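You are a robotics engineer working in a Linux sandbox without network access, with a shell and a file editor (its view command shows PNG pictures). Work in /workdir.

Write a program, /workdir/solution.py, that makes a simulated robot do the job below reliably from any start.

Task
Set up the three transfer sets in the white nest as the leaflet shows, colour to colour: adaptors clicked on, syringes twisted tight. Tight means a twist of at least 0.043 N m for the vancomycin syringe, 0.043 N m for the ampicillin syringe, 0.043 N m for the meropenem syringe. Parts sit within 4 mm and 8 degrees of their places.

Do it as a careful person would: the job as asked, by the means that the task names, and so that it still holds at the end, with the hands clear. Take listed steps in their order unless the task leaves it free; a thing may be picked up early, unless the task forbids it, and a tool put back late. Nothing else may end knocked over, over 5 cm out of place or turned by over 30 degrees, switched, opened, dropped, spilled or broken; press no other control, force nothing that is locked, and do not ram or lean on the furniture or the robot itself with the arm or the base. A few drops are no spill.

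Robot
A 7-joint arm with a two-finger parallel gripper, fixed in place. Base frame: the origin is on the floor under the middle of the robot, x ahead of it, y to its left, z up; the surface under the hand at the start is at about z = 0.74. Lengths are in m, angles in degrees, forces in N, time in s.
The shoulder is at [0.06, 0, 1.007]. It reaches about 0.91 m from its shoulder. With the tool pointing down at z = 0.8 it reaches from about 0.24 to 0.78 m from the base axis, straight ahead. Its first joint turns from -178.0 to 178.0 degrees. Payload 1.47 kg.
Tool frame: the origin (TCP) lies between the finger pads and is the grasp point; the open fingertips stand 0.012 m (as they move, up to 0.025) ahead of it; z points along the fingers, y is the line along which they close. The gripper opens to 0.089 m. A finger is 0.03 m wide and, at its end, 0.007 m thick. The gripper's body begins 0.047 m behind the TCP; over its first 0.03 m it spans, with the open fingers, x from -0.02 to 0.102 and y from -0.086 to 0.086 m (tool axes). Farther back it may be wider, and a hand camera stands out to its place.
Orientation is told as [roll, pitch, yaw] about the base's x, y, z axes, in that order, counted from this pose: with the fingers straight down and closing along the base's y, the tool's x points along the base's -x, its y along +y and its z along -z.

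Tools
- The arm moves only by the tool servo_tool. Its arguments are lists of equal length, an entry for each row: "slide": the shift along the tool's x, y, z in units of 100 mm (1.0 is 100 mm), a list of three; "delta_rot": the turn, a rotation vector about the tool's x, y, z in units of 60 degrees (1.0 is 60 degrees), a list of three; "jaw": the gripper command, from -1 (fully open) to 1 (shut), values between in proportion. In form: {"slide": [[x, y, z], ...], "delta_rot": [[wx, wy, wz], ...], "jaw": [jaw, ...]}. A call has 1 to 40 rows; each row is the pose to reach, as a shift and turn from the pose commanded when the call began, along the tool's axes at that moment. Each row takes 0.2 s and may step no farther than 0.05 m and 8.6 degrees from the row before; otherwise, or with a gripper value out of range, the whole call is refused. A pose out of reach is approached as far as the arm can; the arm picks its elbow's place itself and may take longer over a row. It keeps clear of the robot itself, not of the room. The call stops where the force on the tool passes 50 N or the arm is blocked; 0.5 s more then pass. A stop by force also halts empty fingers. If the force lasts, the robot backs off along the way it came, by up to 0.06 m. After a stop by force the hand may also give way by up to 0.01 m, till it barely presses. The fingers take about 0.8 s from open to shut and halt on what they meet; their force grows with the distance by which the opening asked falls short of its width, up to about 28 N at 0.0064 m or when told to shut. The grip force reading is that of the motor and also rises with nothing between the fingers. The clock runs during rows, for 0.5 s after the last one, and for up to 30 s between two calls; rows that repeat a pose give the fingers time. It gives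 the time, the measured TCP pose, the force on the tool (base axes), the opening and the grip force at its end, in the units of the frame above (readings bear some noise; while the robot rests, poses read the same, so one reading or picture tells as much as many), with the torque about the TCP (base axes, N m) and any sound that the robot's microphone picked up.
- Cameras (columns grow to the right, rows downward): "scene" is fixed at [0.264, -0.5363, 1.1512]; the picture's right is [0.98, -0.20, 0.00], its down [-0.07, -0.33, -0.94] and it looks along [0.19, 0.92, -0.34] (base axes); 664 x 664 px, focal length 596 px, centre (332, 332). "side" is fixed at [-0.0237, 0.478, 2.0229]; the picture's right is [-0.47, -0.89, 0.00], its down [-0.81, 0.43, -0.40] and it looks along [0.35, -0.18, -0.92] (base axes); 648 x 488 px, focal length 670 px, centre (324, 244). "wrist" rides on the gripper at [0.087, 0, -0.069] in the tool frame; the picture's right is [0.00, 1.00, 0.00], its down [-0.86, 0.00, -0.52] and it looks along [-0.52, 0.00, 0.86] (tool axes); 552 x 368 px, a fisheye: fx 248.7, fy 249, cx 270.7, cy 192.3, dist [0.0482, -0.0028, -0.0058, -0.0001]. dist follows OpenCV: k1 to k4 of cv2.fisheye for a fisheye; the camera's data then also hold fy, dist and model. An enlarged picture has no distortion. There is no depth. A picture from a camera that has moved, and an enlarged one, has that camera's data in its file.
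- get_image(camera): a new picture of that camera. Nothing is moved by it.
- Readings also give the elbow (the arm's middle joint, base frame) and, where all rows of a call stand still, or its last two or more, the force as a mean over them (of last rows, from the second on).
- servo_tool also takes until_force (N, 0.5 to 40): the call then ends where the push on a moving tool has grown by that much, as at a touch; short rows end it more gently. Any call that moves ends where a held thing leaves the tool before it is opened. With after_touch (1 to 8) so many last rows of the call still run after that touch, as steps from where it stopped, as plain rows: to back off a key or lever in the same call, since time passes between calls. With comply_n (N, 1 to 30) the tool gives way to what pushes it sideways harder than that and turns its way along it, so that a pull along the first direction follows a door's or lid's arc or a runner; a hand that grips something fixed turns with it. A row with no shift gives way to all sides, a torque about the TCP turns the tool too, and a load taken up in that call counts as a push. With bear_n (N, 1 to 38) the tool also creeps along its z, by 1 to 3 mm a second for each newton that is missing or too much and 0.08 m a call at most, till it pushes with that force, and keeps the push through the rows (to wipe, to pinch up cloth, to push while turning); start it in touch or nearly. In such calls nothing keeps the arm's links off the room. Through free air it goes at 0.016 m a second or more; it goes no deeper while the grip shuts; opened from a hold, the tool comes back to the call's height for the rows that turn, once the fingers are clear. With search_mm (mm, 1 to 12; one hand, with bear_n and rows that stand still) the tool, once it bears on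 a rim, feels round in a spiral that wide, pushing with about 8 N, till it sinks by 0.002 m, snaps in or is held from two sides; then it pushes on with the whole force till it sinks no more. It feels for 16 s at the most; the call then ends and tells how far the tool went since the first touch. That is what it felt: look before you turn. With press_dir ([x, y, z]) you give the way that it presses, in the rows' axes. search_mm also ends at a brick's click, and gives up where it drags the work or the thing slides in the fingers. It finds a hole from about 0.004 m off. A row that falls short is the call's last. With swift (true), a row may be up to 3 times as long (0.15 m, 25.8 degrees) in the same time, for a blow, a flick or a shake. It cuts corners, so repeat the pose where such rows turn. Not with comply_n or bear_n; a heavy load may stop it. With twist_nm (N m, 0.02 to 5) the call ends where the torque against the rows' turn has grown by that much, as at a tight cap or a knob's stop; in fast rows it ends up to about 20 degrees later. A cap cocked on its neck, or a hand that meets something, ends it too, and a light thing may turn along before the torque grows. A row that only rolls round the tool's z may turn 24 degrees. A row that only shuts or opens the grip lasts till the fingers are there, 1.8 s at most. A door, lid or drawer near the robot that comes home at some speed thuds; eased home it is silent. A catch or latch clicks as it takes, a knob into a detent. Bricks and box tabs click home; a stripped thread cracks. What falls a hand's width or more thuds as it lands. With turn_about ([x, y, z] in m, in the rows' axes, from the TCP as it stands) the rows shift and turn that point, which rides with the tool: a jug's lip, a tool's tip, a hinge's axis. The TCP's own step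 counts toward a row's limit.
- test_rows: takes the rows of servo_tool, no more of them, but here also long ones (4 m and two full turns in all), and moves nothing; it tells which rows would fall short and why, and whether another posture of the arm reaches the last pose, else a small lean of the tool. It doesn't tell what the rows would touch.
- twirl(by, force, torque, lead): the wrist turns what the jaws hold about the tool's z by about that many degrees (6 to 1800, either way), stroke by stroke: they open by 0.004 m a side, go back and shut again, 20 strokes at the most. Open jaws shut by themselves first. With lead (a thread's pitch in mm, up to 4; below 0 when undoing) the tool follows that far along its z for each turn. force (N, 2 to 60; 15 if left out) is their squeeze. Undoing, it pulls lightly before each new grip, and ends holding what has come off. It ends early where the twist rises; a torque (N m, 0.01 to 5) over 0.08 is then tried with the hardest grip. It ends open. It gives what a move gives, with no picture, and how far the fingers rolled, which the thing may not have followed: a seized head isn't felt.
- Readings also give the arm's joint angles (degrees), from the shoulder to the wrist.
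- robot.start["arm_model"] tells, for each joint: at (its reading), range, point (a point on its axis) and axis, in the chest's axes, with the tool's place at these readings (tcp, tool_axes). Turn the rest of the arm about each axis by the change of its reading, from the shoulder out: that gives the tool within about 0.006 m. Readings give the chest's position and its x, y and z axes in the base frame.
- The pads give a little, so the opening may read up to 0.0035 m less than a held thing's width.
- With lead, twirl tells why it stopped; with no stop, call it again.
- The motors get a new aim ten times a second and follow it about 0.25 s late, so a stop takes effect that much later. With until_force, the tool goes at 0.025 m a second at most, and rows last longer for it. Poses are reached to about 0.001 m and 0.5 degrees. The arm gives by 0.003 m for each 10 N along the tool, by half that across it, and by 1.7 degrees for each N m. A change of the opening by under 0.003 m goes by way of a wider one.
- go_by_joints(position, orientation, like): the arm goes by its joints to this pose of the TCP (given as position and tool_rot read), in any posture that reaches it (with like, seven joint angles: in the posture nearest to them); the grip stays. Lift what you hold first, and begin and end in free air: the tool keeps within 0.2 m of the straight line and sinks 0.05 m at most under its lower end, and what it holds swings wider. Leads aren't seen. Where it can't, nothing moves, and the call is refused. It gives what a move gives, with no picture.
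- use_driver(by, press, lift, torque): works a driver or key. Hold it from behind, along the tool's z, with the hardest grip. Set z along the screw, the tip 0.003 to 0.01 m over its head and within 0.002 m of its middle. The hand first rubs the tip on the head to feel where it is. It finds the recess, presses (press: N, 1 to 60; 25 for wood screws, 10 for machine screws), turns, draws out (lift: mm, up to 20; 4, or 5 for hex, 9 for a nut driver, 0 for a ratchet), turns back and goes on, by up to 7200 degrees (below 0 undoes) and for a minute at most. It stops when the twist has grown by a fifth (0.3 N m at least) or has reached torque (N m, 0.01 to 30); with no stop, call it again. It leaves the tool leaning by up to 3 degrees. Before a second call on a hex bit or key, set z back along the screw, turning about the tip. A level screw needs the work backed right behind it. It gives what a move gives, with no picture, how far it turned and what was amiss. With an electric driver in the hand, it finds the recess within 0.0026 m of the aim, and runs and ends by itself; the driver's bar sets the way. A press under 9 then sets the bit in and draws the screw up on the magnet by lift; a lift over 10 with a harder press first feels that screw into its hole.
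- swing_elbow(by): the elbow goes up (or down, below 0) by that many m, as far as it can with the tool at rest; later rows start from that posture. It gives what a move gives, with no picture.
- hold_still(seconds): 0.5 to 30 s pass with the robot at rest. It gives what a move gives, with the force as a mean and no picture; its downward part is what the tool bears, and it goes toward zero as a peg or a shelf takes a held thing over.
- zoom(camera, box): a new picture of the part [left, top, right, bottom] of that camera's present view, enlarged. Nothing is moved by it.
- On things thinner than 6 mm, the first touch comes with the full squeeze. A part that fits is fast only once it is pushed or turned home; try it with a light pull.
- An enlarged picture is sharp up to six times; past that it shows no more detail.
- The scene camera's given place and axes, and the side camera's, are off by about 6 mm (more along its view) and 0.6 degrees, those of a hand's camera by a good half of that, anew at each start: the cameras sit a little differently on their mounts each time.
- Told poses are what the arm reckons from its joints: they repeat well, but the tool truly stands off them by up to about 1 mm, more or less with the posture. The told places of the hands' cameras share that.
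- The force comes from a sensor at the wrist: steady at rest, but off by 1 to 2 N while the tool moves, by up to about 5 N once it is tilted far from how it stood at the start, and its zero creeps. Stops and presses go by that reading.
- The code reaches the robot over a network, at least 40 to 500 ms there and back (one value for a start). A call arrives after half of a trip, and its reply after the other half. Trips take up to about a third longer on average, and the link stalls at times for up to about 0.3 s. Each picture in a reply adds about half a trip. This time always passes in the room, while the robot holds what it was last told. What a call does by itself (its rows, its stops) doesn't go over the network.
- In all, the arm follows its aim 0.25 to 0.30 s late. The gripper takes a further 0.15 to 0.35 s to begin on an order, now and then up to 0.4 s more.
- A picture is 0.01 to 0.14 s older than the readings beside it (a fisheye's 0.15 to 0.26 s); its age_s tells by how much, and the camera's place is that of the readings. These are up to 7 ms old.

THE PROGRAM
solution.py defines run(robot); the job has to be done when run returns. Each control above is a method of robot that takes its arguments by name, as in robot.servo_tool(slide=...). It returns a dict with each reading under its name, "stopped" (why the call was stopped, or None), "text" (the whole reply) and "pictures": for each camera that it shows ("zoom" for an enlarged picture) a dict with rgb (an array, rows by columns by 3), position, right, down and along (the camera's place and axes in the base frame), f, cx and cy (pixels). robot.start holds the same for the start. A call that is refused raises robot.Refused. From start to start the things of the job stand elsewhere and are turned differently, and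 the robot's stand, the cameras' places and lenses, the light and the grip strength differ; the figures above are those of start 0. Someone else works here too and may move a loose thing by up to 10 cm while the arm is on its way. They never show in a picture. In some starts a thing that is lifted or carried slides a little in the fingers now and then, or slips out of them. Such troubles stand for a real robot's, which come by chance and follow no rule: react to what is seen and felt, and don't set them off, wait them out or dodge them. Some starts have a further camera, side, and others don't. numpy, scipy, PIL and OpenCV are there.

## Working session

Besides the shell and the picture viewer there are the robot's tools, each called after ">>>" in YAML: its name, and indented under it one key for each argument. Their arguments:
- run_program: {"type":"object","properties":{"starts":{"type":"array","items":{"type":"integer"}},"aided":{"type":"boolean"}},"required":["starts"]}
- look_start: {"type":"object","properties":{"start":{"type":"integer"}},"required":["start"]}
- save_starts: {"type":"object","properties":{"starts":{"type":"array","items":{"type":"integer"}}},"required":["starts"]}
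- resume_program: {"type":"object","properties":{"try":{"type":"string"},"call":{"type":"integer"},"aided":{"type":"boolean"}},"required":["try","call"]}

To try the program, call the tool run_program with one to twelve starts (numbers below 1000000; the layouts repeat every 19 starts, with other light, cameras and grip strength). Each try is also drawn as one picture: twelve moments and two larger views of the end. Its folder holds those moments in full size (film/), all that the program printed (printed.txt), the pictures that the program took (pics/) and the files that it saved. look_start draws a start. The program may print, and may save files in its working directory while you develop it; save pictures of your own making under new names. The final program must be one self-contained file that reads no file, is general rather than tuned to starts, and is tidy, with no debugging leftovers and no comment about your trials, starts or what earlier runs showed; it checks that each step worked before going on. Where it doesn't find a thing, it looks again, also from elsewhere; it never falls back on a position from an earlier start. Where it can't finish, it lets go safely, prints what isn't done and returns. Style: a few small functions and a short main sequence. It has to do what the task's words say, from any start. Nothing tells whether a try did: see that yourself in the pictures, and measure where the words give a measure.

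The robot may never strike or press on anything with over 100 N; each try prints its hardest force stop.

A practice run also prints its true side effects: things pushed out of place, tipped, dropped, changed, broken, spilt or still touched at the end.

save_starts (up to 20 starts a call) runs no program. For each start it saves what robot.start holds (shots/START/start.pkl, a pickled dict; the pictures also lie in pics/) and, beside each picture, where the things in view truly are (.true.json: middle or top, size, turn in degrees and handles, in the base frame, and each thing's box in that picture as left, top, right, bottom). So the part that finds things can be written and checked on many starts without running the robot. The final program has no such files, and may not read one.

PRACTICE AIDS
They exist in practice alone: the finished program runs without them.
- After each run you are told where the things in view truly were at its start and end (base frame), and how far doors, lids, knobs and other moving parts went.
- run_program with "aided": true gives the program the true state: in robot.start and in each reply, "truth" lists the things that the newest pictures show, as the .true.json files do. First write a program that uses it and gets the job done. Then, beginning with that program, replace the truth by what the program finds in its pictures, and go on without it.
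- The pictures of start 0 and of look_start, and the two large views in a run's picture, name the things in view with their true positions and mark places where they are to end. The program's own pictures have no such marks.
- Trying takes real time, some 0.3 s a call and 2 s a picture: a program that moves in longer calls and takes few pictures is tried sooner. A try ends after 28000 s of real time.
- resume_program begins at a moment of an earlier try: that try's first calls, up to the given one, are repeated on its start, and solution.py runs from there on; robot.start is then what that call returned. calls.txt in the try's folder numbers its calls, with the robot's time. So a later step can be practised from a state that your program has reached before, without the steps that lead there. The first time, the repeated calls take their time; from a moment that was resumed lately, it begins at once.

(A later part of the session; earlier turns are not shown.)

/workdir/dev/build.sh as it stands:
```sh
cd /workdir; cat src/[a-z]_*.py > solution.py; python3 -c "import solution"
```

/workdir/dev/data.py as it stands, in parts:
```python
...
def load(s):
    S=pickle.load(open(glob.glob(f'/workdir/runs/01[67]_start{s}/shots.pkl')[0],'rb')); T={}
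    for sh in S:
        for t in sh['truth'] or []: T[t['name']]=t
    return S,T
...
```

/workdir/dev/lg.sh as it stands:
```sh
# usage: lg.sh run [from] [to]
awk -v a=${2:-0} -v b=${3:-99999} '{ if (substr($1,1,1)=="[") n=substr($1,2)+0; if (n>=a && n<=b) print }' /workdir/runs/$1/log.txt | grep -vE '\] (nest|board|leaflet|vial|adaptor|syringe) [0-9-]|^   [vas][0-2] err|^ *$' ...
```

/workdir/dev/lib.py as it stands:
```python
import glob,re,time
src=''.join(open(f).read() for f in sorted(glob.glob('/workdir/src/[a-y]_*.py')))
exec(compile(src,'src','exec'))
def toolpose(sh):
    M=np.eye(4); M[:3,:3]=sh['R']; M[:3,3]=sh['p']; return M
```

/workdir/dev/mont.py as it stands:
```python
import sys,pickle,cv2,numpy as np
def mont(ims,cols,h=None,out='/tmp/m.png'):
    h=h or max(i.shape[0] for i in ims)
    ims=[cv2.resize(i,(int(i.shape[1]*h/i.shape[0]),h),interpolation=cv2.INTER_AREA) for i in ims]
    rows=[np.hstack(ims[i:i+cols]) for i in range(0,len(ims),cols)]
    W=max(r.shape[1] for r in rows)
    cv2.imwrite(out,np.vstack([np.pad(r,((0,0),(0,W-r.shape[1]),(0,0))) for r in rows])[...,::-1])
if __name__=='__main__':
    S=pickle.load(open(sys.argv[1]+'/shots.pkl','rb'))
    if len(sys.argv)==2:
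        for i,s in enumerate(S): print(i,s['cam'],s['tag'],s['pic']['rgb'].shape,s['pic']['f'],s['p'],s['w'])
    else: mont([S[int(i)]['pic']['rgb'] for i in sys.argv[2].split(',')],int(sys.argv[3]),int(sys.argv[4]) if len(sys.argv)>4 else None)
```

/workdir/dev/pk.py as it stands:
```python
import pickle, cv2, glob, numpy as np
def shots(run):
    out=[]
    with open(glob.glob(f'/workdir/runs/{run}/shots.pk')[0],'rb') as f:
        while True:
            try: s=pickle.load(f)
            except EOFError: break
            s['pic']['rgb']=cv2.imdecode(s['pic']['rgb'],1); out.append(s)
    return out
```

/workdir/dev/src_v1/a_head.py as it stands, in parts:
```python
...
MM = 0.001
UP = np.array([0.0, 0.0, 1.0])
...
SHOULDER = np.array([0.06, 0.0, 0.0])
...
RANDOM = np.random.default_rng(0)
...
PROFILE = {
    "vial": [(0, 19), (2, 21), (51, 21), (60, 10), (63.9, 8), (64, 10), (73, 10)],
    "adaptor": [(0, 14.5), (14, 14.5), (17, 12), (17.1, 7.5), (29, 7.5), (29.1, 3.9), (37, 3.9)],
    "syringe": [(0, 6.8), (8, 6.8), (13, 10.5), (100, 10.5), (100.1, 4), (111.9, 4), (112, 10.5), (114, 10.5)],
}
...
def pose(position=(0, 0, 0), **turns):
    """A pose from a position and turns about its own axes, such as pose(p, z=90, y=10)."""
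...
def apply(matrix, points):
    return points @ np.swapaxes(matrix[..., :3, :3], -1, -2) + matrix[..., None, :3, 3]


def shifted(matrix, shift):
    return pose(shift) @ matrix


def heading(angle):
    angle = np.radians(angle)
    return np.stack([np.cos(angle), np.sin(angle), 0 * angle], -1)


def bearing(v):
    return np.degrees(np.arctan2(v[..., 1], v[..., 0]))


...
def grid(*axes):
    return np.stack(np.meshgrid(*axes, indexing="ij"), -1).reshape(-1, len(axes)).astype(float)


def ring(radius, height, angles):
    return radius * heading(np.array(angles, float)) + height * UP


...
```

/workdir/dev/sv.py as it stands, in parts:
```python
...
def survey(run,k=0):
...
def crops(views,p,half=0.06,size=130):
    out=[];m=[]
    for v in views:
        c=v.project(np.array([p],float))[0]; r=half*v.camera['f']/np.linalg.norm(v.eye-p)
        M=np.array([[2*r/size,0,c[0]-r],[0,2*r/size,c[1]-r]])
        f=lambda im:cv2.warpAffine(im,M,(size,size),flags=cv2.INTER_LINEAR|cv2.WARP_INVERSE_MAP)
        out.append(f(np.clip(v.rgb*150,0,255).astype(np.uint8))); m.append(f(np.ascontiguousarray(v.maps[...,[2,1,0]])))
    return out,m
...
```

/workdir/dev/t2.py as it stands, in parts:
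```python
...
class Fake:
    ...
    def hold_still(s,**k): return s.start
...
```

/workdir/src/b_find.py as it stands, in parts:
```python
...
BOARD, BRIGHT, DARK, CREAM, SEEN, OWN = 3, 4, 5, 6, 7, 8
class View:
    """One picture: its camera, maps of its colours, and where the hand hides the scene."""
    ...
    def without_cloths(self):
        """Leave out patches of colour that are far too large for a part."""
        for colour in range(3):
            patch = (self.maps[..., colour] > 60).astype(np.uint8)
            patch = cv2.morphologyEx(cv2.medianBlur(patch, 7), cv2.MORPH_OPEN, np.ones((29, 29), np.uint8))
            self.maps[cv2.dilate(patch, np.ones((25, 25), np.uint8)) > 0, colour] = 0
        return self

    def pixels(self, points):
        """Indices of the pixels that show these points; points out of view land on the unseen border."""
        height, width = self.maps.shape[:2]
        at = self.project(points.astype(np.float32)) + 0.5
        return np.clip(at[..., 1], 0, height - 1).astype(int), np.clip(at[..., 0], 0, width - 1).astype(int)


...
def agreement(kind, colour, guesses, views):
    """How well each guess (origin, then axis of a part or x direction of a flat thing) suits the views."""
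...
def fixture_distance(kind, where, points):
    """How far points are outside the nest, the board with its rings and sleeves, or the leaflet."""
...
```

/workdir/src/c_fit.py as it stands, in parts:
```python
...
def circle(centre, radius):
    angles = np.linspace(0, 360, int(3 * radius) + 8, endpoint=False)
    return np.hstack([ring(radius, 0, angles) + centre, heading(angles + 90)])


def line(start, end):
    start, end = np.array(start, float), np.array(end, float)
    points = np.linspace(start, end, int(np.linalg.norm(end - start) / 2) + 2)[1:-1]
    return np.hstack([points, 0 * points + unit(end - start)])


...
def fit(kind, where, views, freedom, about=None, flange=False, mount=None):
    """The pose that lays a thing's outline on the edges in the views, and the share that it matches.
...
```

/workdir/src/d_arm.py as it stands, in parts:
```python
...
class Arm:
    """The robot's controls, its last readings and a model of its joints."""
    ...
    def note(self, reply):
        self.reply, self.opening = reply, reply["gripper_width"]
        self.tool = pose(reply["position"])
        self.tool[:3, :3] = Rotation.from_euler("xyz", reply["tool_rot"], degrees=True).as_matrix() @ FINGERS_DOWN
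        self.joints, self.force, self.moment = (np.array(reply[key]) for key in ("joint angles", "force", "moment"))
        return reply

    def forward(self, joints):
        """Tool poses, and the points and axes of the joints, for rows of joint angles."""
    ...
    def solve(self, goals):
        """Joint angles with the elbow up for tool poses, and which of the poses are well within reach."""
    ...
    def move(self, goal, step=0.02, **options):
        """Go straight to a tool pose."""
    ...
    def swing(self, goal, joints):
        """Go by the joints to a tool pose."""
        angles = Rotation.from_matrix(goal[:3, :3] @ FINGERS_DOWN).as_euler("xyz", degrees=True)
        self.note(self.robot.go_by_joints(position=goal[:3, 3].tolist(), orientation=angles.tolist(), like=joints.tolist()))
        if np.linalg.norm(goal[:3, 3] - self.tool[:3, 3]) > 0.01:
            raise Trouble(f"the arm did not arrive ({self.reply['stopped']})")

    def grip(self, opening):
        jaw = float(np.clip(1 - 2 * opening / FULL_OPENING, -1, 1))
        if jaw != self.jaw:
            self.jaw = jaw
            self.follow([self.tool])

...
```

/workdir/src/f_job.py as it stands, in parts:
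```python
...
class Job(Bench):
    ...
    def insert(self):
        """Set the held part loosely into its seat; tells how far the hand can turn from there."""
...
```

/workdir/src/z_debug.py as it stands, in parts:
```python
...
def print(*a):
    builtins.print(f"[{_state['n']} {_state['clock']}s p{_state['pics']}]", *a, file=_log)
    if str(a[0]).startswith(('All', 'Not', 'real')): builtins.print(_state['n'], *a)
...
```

View /tmp/m.png

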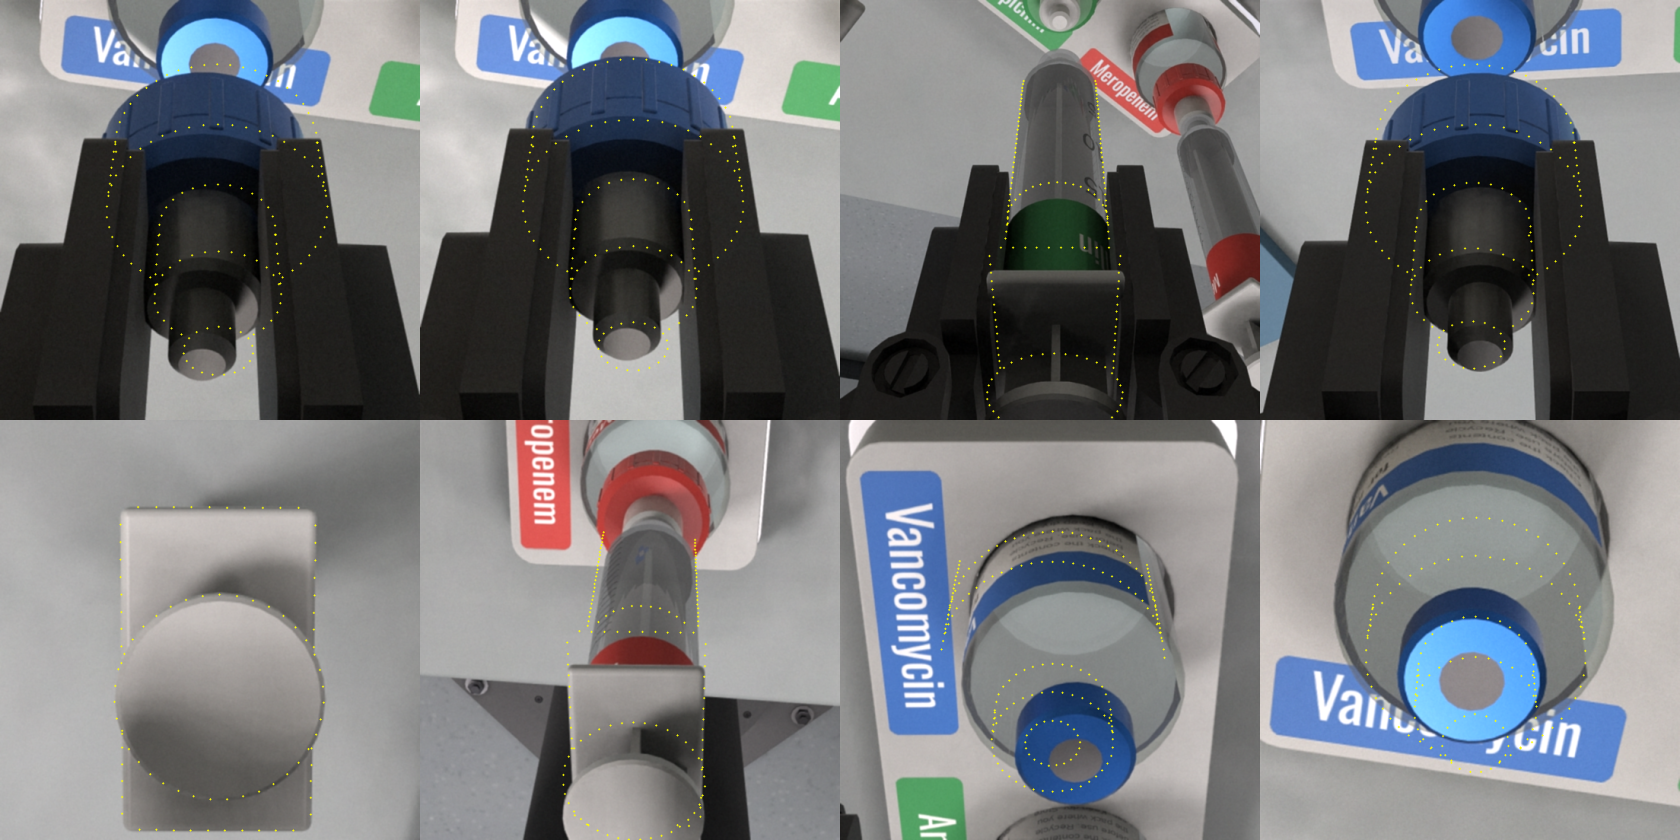

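```bash
cd /workdir; python3 - <<'E'
import sys; sys.path.insert(0,'dev')
from sv import *
for run in ('019_start20','019_start19','019_start26'):
  S=[s for s in shots(run) if 'work_bearings' not in s['stack']]
  d=np.array([apply(np.linalg.inv(s['tool']),np.array([s['pic']['position']]))[0] for s in S])*1000
  m=np.median(d,0); e=np.linalg.norm(d-m,axis=1)
  print(run,m.round(2),np.percentile(e,[50,90,100]).round(2),[(s['n'],(x-m).round(1).tolist()) for s,x,ee in zip(S,d,e) if ee>0.6][:8])
E
F='SURVEY|borne|nest share'; sh dev/lg.sh 019_start27 50 150 | grep -vE "$F"; sh dev/lg.sh 019_start27 190 430 | grep -E "grasp|Looking|\*|INSPECT|gap" | head -50
```

```text
019_start20 [ 86.92   0.47 -68.7 ] [0.46 0.95 1.38] [(7, [-0.6, 0.1, -0.3]), (40, [0.5, -0.5, 0.2]), (44, [0.1, -1.0, 0.3]), (51, [-0.8, -0.6, 0.3]), (59, [-0.8, -0.1, 0.0]), (63, [-0.9, 0.0, -0.0]), (91, [0.2, -0.7, -0.0]), (94, [-0.8, -0.3, 0.1])]
019_start19 [ 86.87  -0.42 -68.71] [0.46 0.92 1.25] [(16, [-0.6, -0.3, -0.3]), (19, [-0.4, -0.5, 0.4]), (44, [0.5, 0.9, -0.1]), (50, [-0.7, 0.7, 0.0]), (54, [-0.6, 0.5, -0.2]), (75, [-0.2, 0.3, 0.5]), (103, [0.3, 0.9, -0.1]), (109, [-1.0, 0.6, 0.2])]
019_start26 [ 86.47   0.39 -68.89] [0.53 1.03 1.67] [(16, [-0.9, -0.3, -0.7]), (19, [-0.5, -0.4, -0.1]), (44, [-0.2, -1.0, -0.2]), (50, [0.8, 0.1, 0.1]), (54, [0.4, 0.6, -0.2]), (57, [0.1, -1.3, 0.0]), (79, [-0.3, -0.6, -0.1]), (82, [0.8, -0.1, -0.2])]
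57 p18 INSPECT v2 err [0. -1.1 0.6] lean 0.6/0
57 p18 grasp ('vial', 2) 0.0731 ((0.0), 0.042)
65 p19 TAKEN v2 err [0.2 -0.9 -0.1] lean 1.0/0 w 0.042 held [-0.0005 0. 0.0565] 179.9
69 p20 in hand 0.4678 [0.0001 -0.0015 -0.0132] 0.0415
69 p20 HOLD v2 err [-0.7 0.1 -13.2] lean 0.3/20 q [1.6 7.8 -0.5 127.1 0.1 45. 1.]
73 p21 in hand 0.5127 [0. -0.0006 -0.0007] 0.0415
73 p21 HOLD v2 err [-0.9 0.3 -14.9] lean 0.5/20 q [1.6 11.5 -0.5 128.4 0.2 39.9 1.]
73 p21 touch gap 0.0036
74 p21 * servo_tool stopped in row 3: it sank and bears again, or is held from two sides; the commanded pose is now the measured o None [0.3, 0.4, 1.0] 
74 p21 search gap -0.0040
78 p22 confirm ('vial', 2) [0.3 -0.4 6.8] 0.1888
78 p22 CONFIRM v2 err [-8.7 -0.4 -3.7] lean 0.2/20
85 p24 Looking again: the red vial is not where it was thought to be.
140 p42 INSPECT v2 err [0.4 -2.3 -8.8] lean 31.2/20
140 p42 grasp ('vial', 2) 0.2890 ((0.0), 0.042)
144 p43 Looking again: the red vial is not where it was thought to be.
199 p61 INSPECT v1 err [-0. -0.9 0.6] lean 0.5/0
199 p61 grasp ('vial', 1) 0.0318 ((0.0), 0.042)
214 p63 touch gap 0.0004
225 p66 INSPECT v0 err [0.9 0.6 0.4] lean 93.6/90
225 p66 grasp ('vial', 0) inf ((89.9999), 0.042)
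250 p70 INSPECT v0 err [0.8 0.3 -0.3] lean 91.8/90
250 p70 grasp ('vial', 0) inf ((89.9999), 0.042)
274 p74 INSPECT v0 err [1. 0.2 0.6] lean 93.3/90
274 p74 grasp ('vial', 0) inf ((89.9999), 0.042)
296 p78 INSPECT v0 err [0.4 0.5 0.1] lean 92.7/90
296 p78 grasp ('vial', 0) inf ((89.9999), 0.042)
319 p82 INSPECT v0 err [0.5 0.1 0.1] lean 92.1/90
319 p82 grasp ('vial', 0) inf ((89.9999), 0.042)
341 p86 INSPECT v0 err [1.1 0. 0.2] lean 92.6/90
341 p86 grasp ('vial', 0) inf ((89.9999), 0.042)
366 p90 INSPECT v0 err [0.8 0.5 -0.] lean 92.6/90
366 p90 grasp ('vial', 0) inf ((89.9999), 0.042)
388 p94 INSPECT v0 err [0.7 0.1 -0.2] lean 90.5/90
388 p94 grasp ('vial', 0) inf ((74.9999), 0.042)
414 p98 INSPECT v0 err [-0.3 0.4 -1.] lean 88.9/90
414 p98 grasp ('vial', 0) 3.6252 ((59.9999), 0.042)
423 p99 * servo_tool stopped in row 4: the held thing left the tool; the commanded pose is now the measured one None [1.1, 0.7, 0.2] 
425 p99 Looking again: the blue vial slipped out.
```

```bash
cd /workdir; python3 - <<'E'
import sys; sys.path.insert(0,'dev')
from sv import *
np.set_printoptions(suppress=True,precision=2,linewidth=200)
for run in ('019_start20','019_start26'):
  S=[s for s in shots(run) if 'overview' in s['stack']]
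  C=[]
  for s in S:
    M=np.eye(4); p=s['pic']; M[:3,:3]=np.array([p['right'],p['down'],p['along']]).T; M[:3,3]=p['position']; C.append(np.linalg.inv(s['tool'])@M)
  C=np.array(C); R=Rotation.from_matrix(C[:,:3,:3]); m=R.mean()
  rv=(R*m.inv()).as_rotvec(degrees=True); d=(C[:,:3,3]-C[:,:3,3].mean(0))*1000
  print(run,len(S),'rot sd',rv.std(0),'pos sd',d.std(0),C[:,:3,3].mean(0)*1000,m.as_matrix().round(4).tolist()); print(np.hstack([d,rv])[:12])
E
python3 - <<'E'
import pickle
s=pickle.load(open('/workdir/shots/20/start.pkl','rb')); print({k:v for k,v in s['pictures']['wrist'].items() if k!='rgb'},s['position'],s['tool_rot'])
E
```

```text
019_start20 48 rot sd [0.05 0.03 0.03] pos sd [0.32 0.23 0.2 ] [ 86.73   0.58 -68.74] [[-0.0001, -0.8567, -0.5158], [1.0, -0.0005, 0.0007], [-0.0009, -0.5158, 0.8567]]
[[-0.42 -0.04 -0.31 -0.09 -0.01 -0.03]
 [-0.18  0.23 -0.18  0.03 -0.02 -0.04]
 [-0.34  0.05 -0.05  0.08  0.01 -0.02]
 [ 0.06 -0.13  0.27  0.01 -0.01  0.05]
 [ 0.24 -0.31  0.05  0.12  0.02  0.01]
 [ 0.35 -0.13 -0.13 -0.01  0.01  0.02]
 [-0.01 -0.06 -0.16 -0.05  0.02 -0.03]
 [ 0.01  0.34  0.17  0.01 -0.06 -0.06]
 [-0.18  0.11  0.15 -0.01 -0.02 -0.03]
 [ 0.14  0.33  0.09 -0.02  0.01  0.04]
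 [ 0.28 -0.15  0.08 -0.05  0.06  0.06]
 [ 0.64 -0.56  0.23  0.12  0.03  0.01]]
019_start26 12 rot sd [0.04 0.03 0.02] pos sd [0.23 0.23 0.27] [ 86.13   0.43 -69.03] [[-0.0006, -0.8557, -0.5175], [1.0, -0.0009, 0.0003], [-0.0007, -0.5175, 0.8557]]
[[-0.11  0.17 -0.06 -0.05  0.05 -0.03]
 [ 0.28  0.28 -0.22  0.04 -0.01 -0.04]
 [-0.   -0.13 -0.25 -0.06 -0.02  0.  ]
 [-0.53 -0.4  -0.56 -0.02 -0.04 -0.  ]
 [-0.12 -0.47  0.09 -0.   -0.02 -0.01]
 [-0.04 -0.03 -0.2   0.03  0.01  0.02]
 [ 0.09  0.13  0.27 -0.04 -0.    0.02]
 [ 0.13  0.08  0.39  0.04  0.    0.01]
 [ 0.34  0.21  0.23  0.02 -0.01 -0.  ]
 [ 0.2   0.12  0.14 -0.02  0.01  0.  ]
 [-0.19 -0.11 -0.11  0.01  0.06  0.  ]
 [-0.05  0.13  0.27  0.06 -0.03  0.03]]
{'position': array([0.3013, 0.0946, 1.1305]), 'right': array([0.003, 1.   , 0.001]), 'down': array([ 0.856 , -0.0031,  0.517 ]), 'along': array([ 5.17e-01, -7.00e-04, -8.56e-01]), 'f': 248.7, 'cx': 270.7, 'cy': 192.3, 'fy': 249.0, 'dist': array([ 0.0482, -0.0028, -0.0058, -0.0001]), 'model': 'fisheye', 'age_s': 0.221} [0.387, 0.0949, 1.0618] [0.0, 0.1, -0.1]
```

```bash
cd /workdir; cat src/a_head.py src/b_find.py src/d_arm.py > solution.py; cat >> solution.py <<'E'

import pickle
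def run(robot):
    arm = Arm(robot); out = dict(noise=[], press=[], model=robot.start['arm_model'], chest=robot.start['chest position'])
    def go(T): arm.swing(T, arm.solve(T[None])[0][0])
    A = pose((0.42, 0.02, 0.95), z=0, x=180, y=20)
    for i in range(8):
        go(shifted(A, RANDOM.normal(size=3) * 0.015)); go(A)
        r0 = arm.reply; arm.note(robot.hold_still(seconds=0.5)); r1 = arm.reply
        p = robot.zoom(camera='wrist', box=[220, 60, 320, 160])['pictures']['zoom']
        arm.note(robot.hold_still(seconds=0.5))
        out['noise'].append((r0['position'], r1['position'], arm.reply['position'], arm.tool, p))
    arm.grip(0)
    for r in (0.34, 0.45, 0.58, 0.7):
        T = pose(SHOULDER + r * heading(-22) + 0.78 * UP, z=-22, x=180)
        go(shifted(T, 0.15 * UP)); go(T); arm.note(robot.hold_still(seconds=1)); f0 = arm.force
        arm.move(shifted(arm.tool, -0.02 * UP), 0.002, until_force=2)
        rows = []; cmd = np.zeros(3); R0 = arm.tool[:3, :3].copy()
        for d in [(0, 0, 2), (0, 0, -6), (0, 0, -4), (0, 0, -4), (-1.5, 0, 0), (-1.5, 0, 0), (-1.5, 0, 0), (0, 0, 4), (3, 0, 4), (1.5, 0, 6)]:
            w = (d[0] * heading(-22) + d[2] * UP) * MM; cmd += w
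            arm.note(robot.servo_tool(slide=[(R0.T @ w / 0.1).tolist()] * 5, delta_rot=[[0, 0, 0]] * 5, jaw=[1] * 5))
            arm.note(robot.hold_still(seconds=0.5))
            rows.append((cmd.copy(), arm.tool, arm.force - f0, arm.moment, arm.joints))
        out['press'].append(rows); arm.move(shifted(arm.tool, 0.1 * UP))
    pickle.dump(out, open('exp.pkl', 'wb'))
E
```

```text
(no output)
```

>>> run_program:
  starts: [0]

```text
start 0: the program ran to its end; ended at 184 s after 142 calls; force stops 0; side effects: none; picture: runs/020_start0/film.png
truly, at the start (base frame, m): vial nest middle [0.468, 0.022, 0.755], turned -176.0 degrees; open vancomycin vial middle [0.429, 0.159, 0.776], turned -133.0 degrees; open ampicillin vial middle [0.428, 0.531, 0.776], turned -113.0 degrees; open meropenem vial middle [0.551, 0.163, 0.776], turned -167.0 degrees; blue vial adaptor middle [0.333, 0.262, 0.758], turned -158.0 degrees; vancomycin syringe middle [0.625, 0.53, 0.797], turned 11.0 degrees; green vial adaptor middle [0.422, 0.423, 0.764], turned 21.0 degrees; ampicillin syringe middle [0.717, 0.473, 0.797], turned -167.0 degrees; red vial adaptor middle [0.634, 0.315, 0.761], turned 115.0 degrees; meropenem syringe middle [0.464, 0.314, 0.803], turned -169.0 degrees
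truly, at the end (base frame, m): vial nest middle [0.468, 0.022, 0.755], turned -176.0 degrees; open vancomycin vial middle [0.429, 0.159, 0.776], turned -133.0 degrees; open ampicillin vial middle [0.428, 0.531, 0.776], turned -113.0 degrees; open meropenem vial middle [0.551, 0.163, 0.776], turned -167.0 degrees; blue vial adaptor middle [0.333, 0.262, 0.758], turned -158.0 degrees; vancomycin syringe middle [0.625, 0.53, 0.797], turned 11.0 degrees; green vial adaptor middle [0.422, 0.423, 0.764], turned 21.0 degrees; ampicillin syringe middle [0.717, 0.473, 0.797], turned -167.0 degrees; red vial adaptor middle [0.634, 0.315, 0.761], turned 115.0 degrees; meropenem syringe middle [0.464, 0.314, 0.803], turned -169.0 degrees; green t-shirt middle [0.932, -0.293, 0.786], its own corners (two of the hem, then the upper outer ends) [[0.833, -0.25, 0.742], [0.865, -0.269, 0.741], [0.835, -0.333, 0.77], [0.835, -0.319, 0.744]], the middle of its top edge [0.99, -0.315, 0.819], 12% lying open; transfer batch leaflet middle [0.762, 0.141, 0.873], turned -90.0 degrees
```

```bash
cd /workdir; sh dev/build.sh; cat > dev/t4.py <<'E'
import sys; sys.path.insert(0,'/workdir/dev')
from sv import *
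np.set_printoptions(suppress=True,precision=2,linewidth=200)
o=pickle.load(open('/workdir/runs/020_start0/exp.pkl','rb'))
g=lambda p: cv2.cvtColor(p['rgb'],cv2.COLOR_RGB2GRAY).astype(np.float32)
p0=o['noise'][0][4]; N=pose((0.468,0.022,0.74),z=-176); out=[]
for a,b,c,T,p in o['noise']:
    v=View(p,np.array([150.]*3),np.zeros(6))
    if not out: N,sh=fit('nest',N,[v],(8,8,0,0,0,3)); N,sh=fit('nest',N,[v],(8,8,0,0,0,3))
    W,sh=fit('nest',N,[v],(8,8,0,0,0,0))
    out.append(np.concatenate([np.array(a)-[.42,.02,.95],np.array(b)-[.42,.02,.95],np.array(c)-[.42,.02,.95],p['position']-apply(T,np.array([[.087,0,-.069]]))[0],(W-N)[:2,3]])*1000)
print(np.array(out),sh)
class R: 
    start={'arm_model':o['model'],'chest position':o['chest']}
    def hold_still(s,**k): return {'gripper_width':0,'position':[0,0,0],'tool_rot':[0,0,0],'joint angles':[0]*7,'force':[0]*3,'moment':[0]*3}
arm=Arm(R()); A=[];B=[]; Q=pose(z=-22)[:3,:3]
for rows in o['press']:
    c0,T0,f0,m0,q=rows[0]; tools,pts,ax=arm.forward(q[None]); J=np.hstack([np.cross(ax[0],tools[0,:3,3]-pts[0]),ax[0]]).T
    print('q',q)
    for c,T,f,m,q in rows:
        d=np.concatenate([T[:3,3]-T0[:3,3]-(c-c0),Rotation.from_matrix(T[:3,:3]@T0[:3,:3].T).as_rotvec()]); w=np.concatenate([f-f0,m-m0])
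        print('  ',(Q.T@(c-c0)*1000)[[0,2]],'defl',(Q.T@d[:3]*1000)[[0,2]],np.degrees(Q.T@d[3:])[1].round(2),'F',(Q.T@f)[[0,2]],(Q.T@m)[1].round(2))
        s=np.array([1,1,1,.15,.15,.15]); A.append(s[:,None]*J*(J.T@w)); B.append(s*d)
A=np.concatenate(A);B=np.concatenate(B); x=np.linalg.lstsq(A[:,[1,3,5]],B,rcond=None)[0]; print('compliance mrad/Nm',x*1000,np.std(A[:,[1,3,5]]@x-B)*1000)
E
python3 dev/t4.py
```

```text
[[-0.3  -0.1  -0.7  -0.2  -0.1  -0.4  -0.2  -0.1  -0.4   0.32 -0.22 -0.39  0.01  0.  ]
 [ 0.1   0.1  -0.3   0.2  -0.1  -0.1   0.2  -0.1  -0.1   0.22 -0.32 -0.29  0.03  0.01]
 [-0.6  -0.4   0.4  -0.2  -0.3   0.2  -0.2  -0.3   0.2   0.05 -0.58 -0.19 -0.04 -0.26]
 [ 0.3  -0.1   0.    0.   -0.4   0.    0.1  -0.4   0.    0.05 -0.38 -0.09 -0.01 -0.3 ]
 [ 0.1  -0.4  -0.2  -0.2  -0.4  -0.2  -0.2  -0.4  -0.2   0.15 -0.48 -0.19 -0.03 -0.3 ]
 [-0.3  -0.1   0.   -0.4  -0.4   0.   -0.4  -0.3   0.   -0.05 -0.38 -0.19 -0.04 -0.29]
 [ 0.2   0.2  -0.2   0.2   0.2   0.    0.2   0.2  -0.1   0.05 -0.68 -0.19 -0.05 -0.27]
 [ 0.1   0.5  -0.2   0.4   0.3  -0.2   0.3   0.3  -0.2   0.35 -0.38 -0.19  0.07 -0.14]] 0.26666123
q [-21.5   1.4  -0.5 155.9   0.   22.6   0. ]
   [0. 0.] defl [0. 0.] 0.0 F [-0.39  0.1 ] -0.08
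   [ 0. -6.] defl [0.22 3.9 ] 0.1 F [-4.31 10.7 ] 0.12
   [  0. -10.] defl [0.22 7.9 ] 0.2 F [-8.71 22.1 ] 0.22
   [  0. -14.] defl [ 0.22 11.8 ] 0.2 F [-12.83  32.3 ] 0.32
   [ -1.5 -14. ] defl [ 1.72 11.8 ] 0.1 F [-11.   31.5] 0.35
   [ -3. -14.] defl [ 3.22 11.9 ] -0.0 F [-7.17 29.5 ] 0.4
   [ -4.5 -14. ] defl [ 4.72 11.9 ] -0.0 F [-4.96 27.7 ] 0.41
   [ -4.5 -10. ] defl [4.59 7.9 ] -0.2 F [-1.3 17.7] 0.2
   [-1.5 -6. ] defl [1.72 3.9 ] 0.1 F [-2.45  9.9 ] 0.1
   [0. 0.] defl [ 0.09 -0.1 ] 0.0 F [-0.71  0.2 ] -0.12
q [-20.5  17.1  -1.5 133.2   0.9  29.6  -0.6]
   [0. 0.] defl [0. 0.] 0.0 F [ 0.24 -0.1 ] -0.1
   [ 0. -6.] defl [0.06 3.6 ] 0.1 F [-3.69  9.8 ] 0.06
   [  0. -10.] defl [0.06 7.6 ] 0.1 F [-7.67 18.5 ] 0.2
   [  0. -14.] defl [ 0.06 11.6 ] 0.2 F [-11.79  27.4 ] 0.3
   [ -1.5 -14. ] defl [ 1.56 11.6 ] 0.1 F [-9.66 26.6 ] 0.35
   [ -3. -14.] defl [ 3.06 11.6 ] -0.0 F [-5.42 24.3 ] 0.38
   [ -4.5 -14. ] defl [ 4.46 11.6 ] -0.1 F [-3.75 23.2 ] 0.35
   [ -4.5 -10. ] defl [4.33 7.7 ] -0.3 F [-0.24 14.3 ] 0.15
   [-1.5 -6. ] defl [1.56 3.6 ] 0.0 F [-1.41  8.2 ] 0.08
   [0. 0.] defl [-0.  -0.4] 0.0 F [0.2 0.3] -0.1
q [-21.6  36.1  -0.4 101.5   0.3  42.3  -0.1]
   [0. 0.] defl [0. 0.] 0.0 F [0.06 0.  ] -0.1
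   [ 0. -6.] defl [0.22 3.9 ] 0.1 F [-3.38  7.1 ] 0.1
   [  0. -10.] defl [0.22 7.9 ] 0.1 F [-7.85 14.8 ] 0.23
   [  0. -14.] defl [ 0.32 11.8 ] 0.1 F [-12.07  21.5 ] 0.31
   [ -1.5 -14. ] defl [ 1.82 11.9 ] 0.0 F [-7.34 19.4 ] 0.35
   [ -3. -14.] defl [ 3.22 11.9 ] -0.1 F [-5.31 18.4 ] 0.28
   [ -4.5 -14. ] defl [ 4.59 12.  ] -0.3 F [-2.8 17.5] 0.23
   [ -4.5 -10. ] defl [4.5 8.1] -0.7 F [2.56 9.7 ] -0.06
   [-1.5 -6. ] defl [1.72 4.  ] -0.3 F [0.41 5.4 ] -0.06
   [0. 0.] defl [-0.07  0.  ] 0.0 F [ 0.09 -0.3 ] -0.1
q [-21.5  61.9  -1.   55.    0.9  62.9  -0.3]
   [0. 0.] defl [0. 0.] 0.0 F [ 0.26 -0.4 ] -0.08
   [ 0. -6.] defl [0.5 3.9] -0.2 F [-0.33  3.9 ] -0.05
   [  0. -10.] defl [0.59 7.8 ] -0.1 F [-4.03  9.7 ] 0.16
   [  0. -14.] defl [ 0.59 11.8 ] -0.0 F [-7.28 15.3 ] 0.31
   [ -1.5 -14. ] defl [ 2.09 11.8 ] -0.2 F [-5.  14.7] 0.26
   [ -3. -14.] defl [ 3.37 11.9 ] -0.6 F [-0.22 13.1 ] 0.08
   [ -4.5 -14. ] defl [ 4.78 12.  ] -0.8 F [ 2.62 12.2 ] 0.01
   [ -4.5 -10. ] defl [4.02 8.  ] -0.8 F [4.29 7.2 ] -0.09
   [-1.5 -6. ] defl [1.11 3.9 ] -0.2 F [-0.39  4.3 ] -0.03
   [0. 0.] defl [-0.72  0.  ] 0.0 F [-0.  0.] -0.12
compliance mrad/Nm [ 2.63 -1.32  9.16] 1.2200509926411232
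```

```bash
cd /workdir; python3 - <<'E'
import sys; sys.path.insert(0,'dev')
from sv import *
ims=[]
for run,ks in (('019_start27',[('syringe',0)]),('019_start29',[('vial',1),('syringe',1)]),('019_start22',[('vial',0)])):
  V,T,ref,_=survey(run); V=[v.without_cloths() for v in V]
  for k in ks:
    a,b=crops(V,T[k]['centre'],0.07,125); ims+=a+b
    c=np.array(T[k]['centre']); print(k,agreement(k[0],k[1],np.array([[*(c-UP*PROFILE[k[0]][-1][0]/2000),0,0,1]]),V),ref['parts'].get(k,np.eye(4))[:3,3],fixture_distance('nest',ref['fixtures']['nest'],c[None]))
mont(ims,12)
E
```

```text
('syringe', 0) [0.57417321] [0.53492158 0.09566552 0.75408152] [0.05966259]
('vial', 1) [0.15891005] [0.50802306 0.05656378 0.75719061] [0.28157838]
('syringe', 1) [0.65479897] [0.54946004 0.5073632  0.7363258 ] [0.16446647]
('vial', 0) [0.25750041] [0.31022959 0.79289132 0.7414352 ] [0.29930478]
```

View /tmp/m.png

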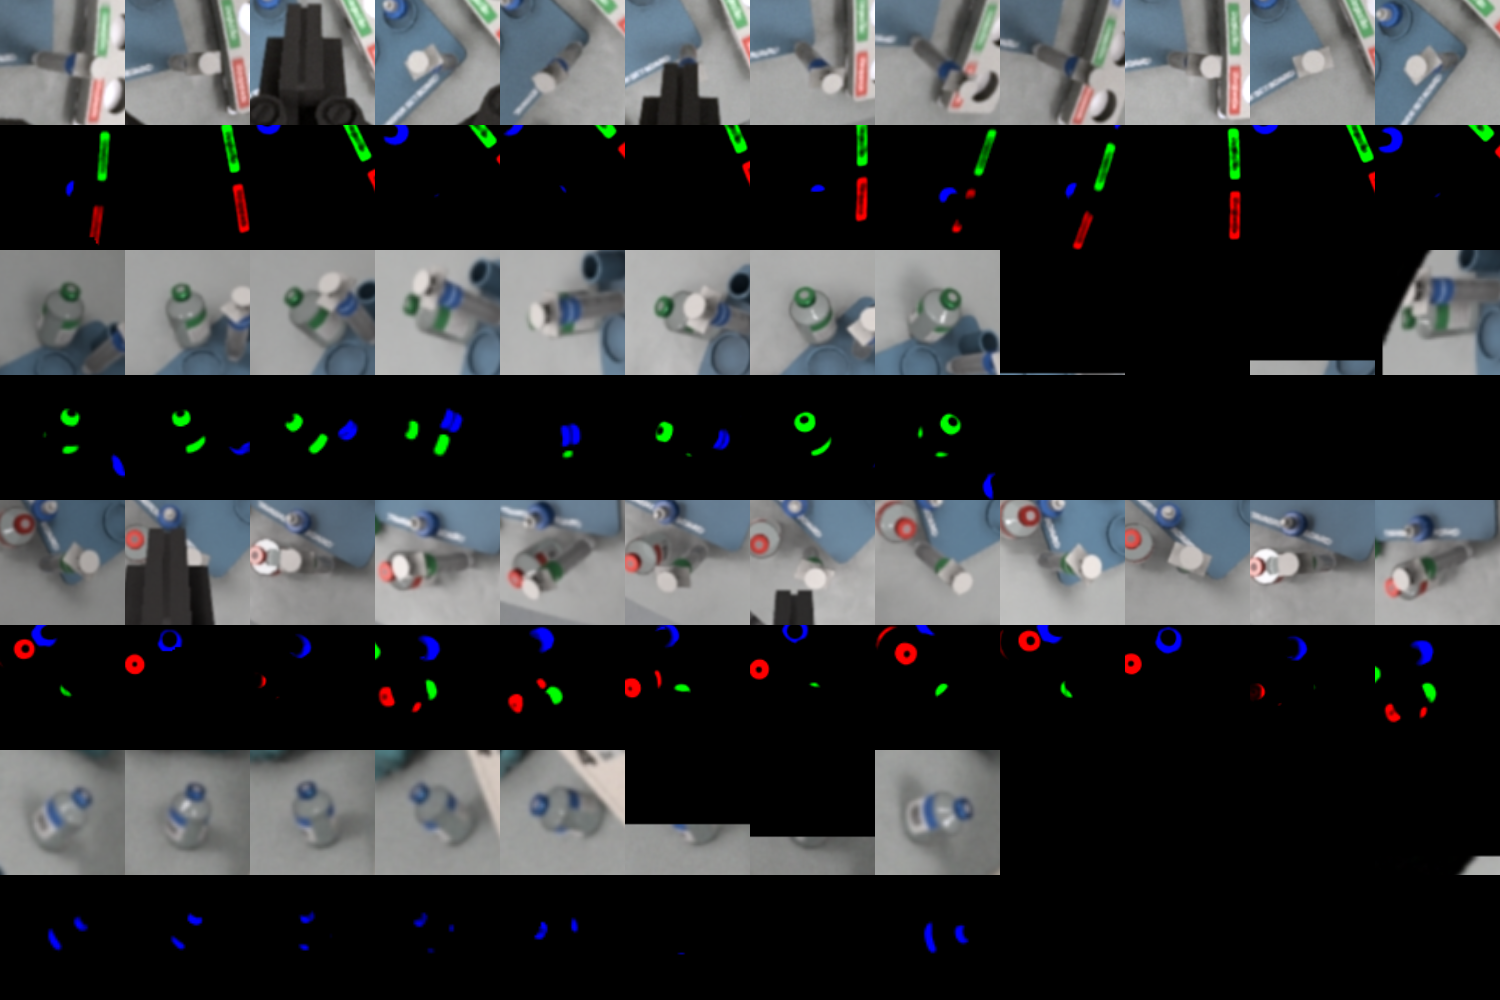

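```bash
cd /workdir; cat > dev/t5.py <<'E'
import sys; sys.path.insert(0,'/workdir/dev')
from sv import *
import os
im=np.full((600,1200,3),255,np.uint8)
for run in sorted(r for r in os.listdir('runs') if r[:3]=='019'):
    V,T,ref,_=survey(run); B=ref['fixtures']['board']
    for v in V:
        r,g,b=np.log(v.rgb+0.1).transpose(2,0,1); A,Bb,L=r-g,b-g,np.log(v.rgb.mean(2)+.01)
        def put(p,col):
            i=v.pixels(p); ok=v.maps[i+(SEEN,)]>0
            for a_,b_,l_ in zip(A[i][ok],Bb[i][ok],L[i][ok]):
                cv2.circle(im,(int(500+a_*600),int(500-b_*600)),0,col,-1); cv2.circle(im,(int(1000+l_*250),int(500-(b_+0.5*a_)*800)),0,col,-1)
        put(apply(B,np.concatenate([grid(range(-100,101,25),[-60,-35,40],[6]),grid([-75,0,75],[72,60],[30,45])])*MM),(200,120,0))
        for k,h,r_ in (('vial',69,10),('vial',40,21),('adaptor',9,14),('syringe',80,10.5)):
            t=T.get((k,0))
            if t and t['tilt']<3:
                f=np.array(t['centre'])-UP*PROFILE[k][-1][0]/2000; put(f+ring(r_,h,bearing(v.eye-f)+np.arange(-40,41,10))*MM,(0,0,255))
for x in np.arange(-.8,.2,.1): cv2.line(im,(int(500+x*600),495),(int(500+x*600),505),(0,0,0))
for y in np.arange(0,.8,.1): cv2.line(im,(495,int(500-y*600)),(505,int(500-y*600)),(0,0,0)); cv2.line(im,(995,int(500-y*800)),(1005,int(500-y*800)),(0,0,0))
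cv2.imwrite('/tmp/m.png',im[...,::-1])
E
python3 dev/t5.py
```

```text
(no output)
```

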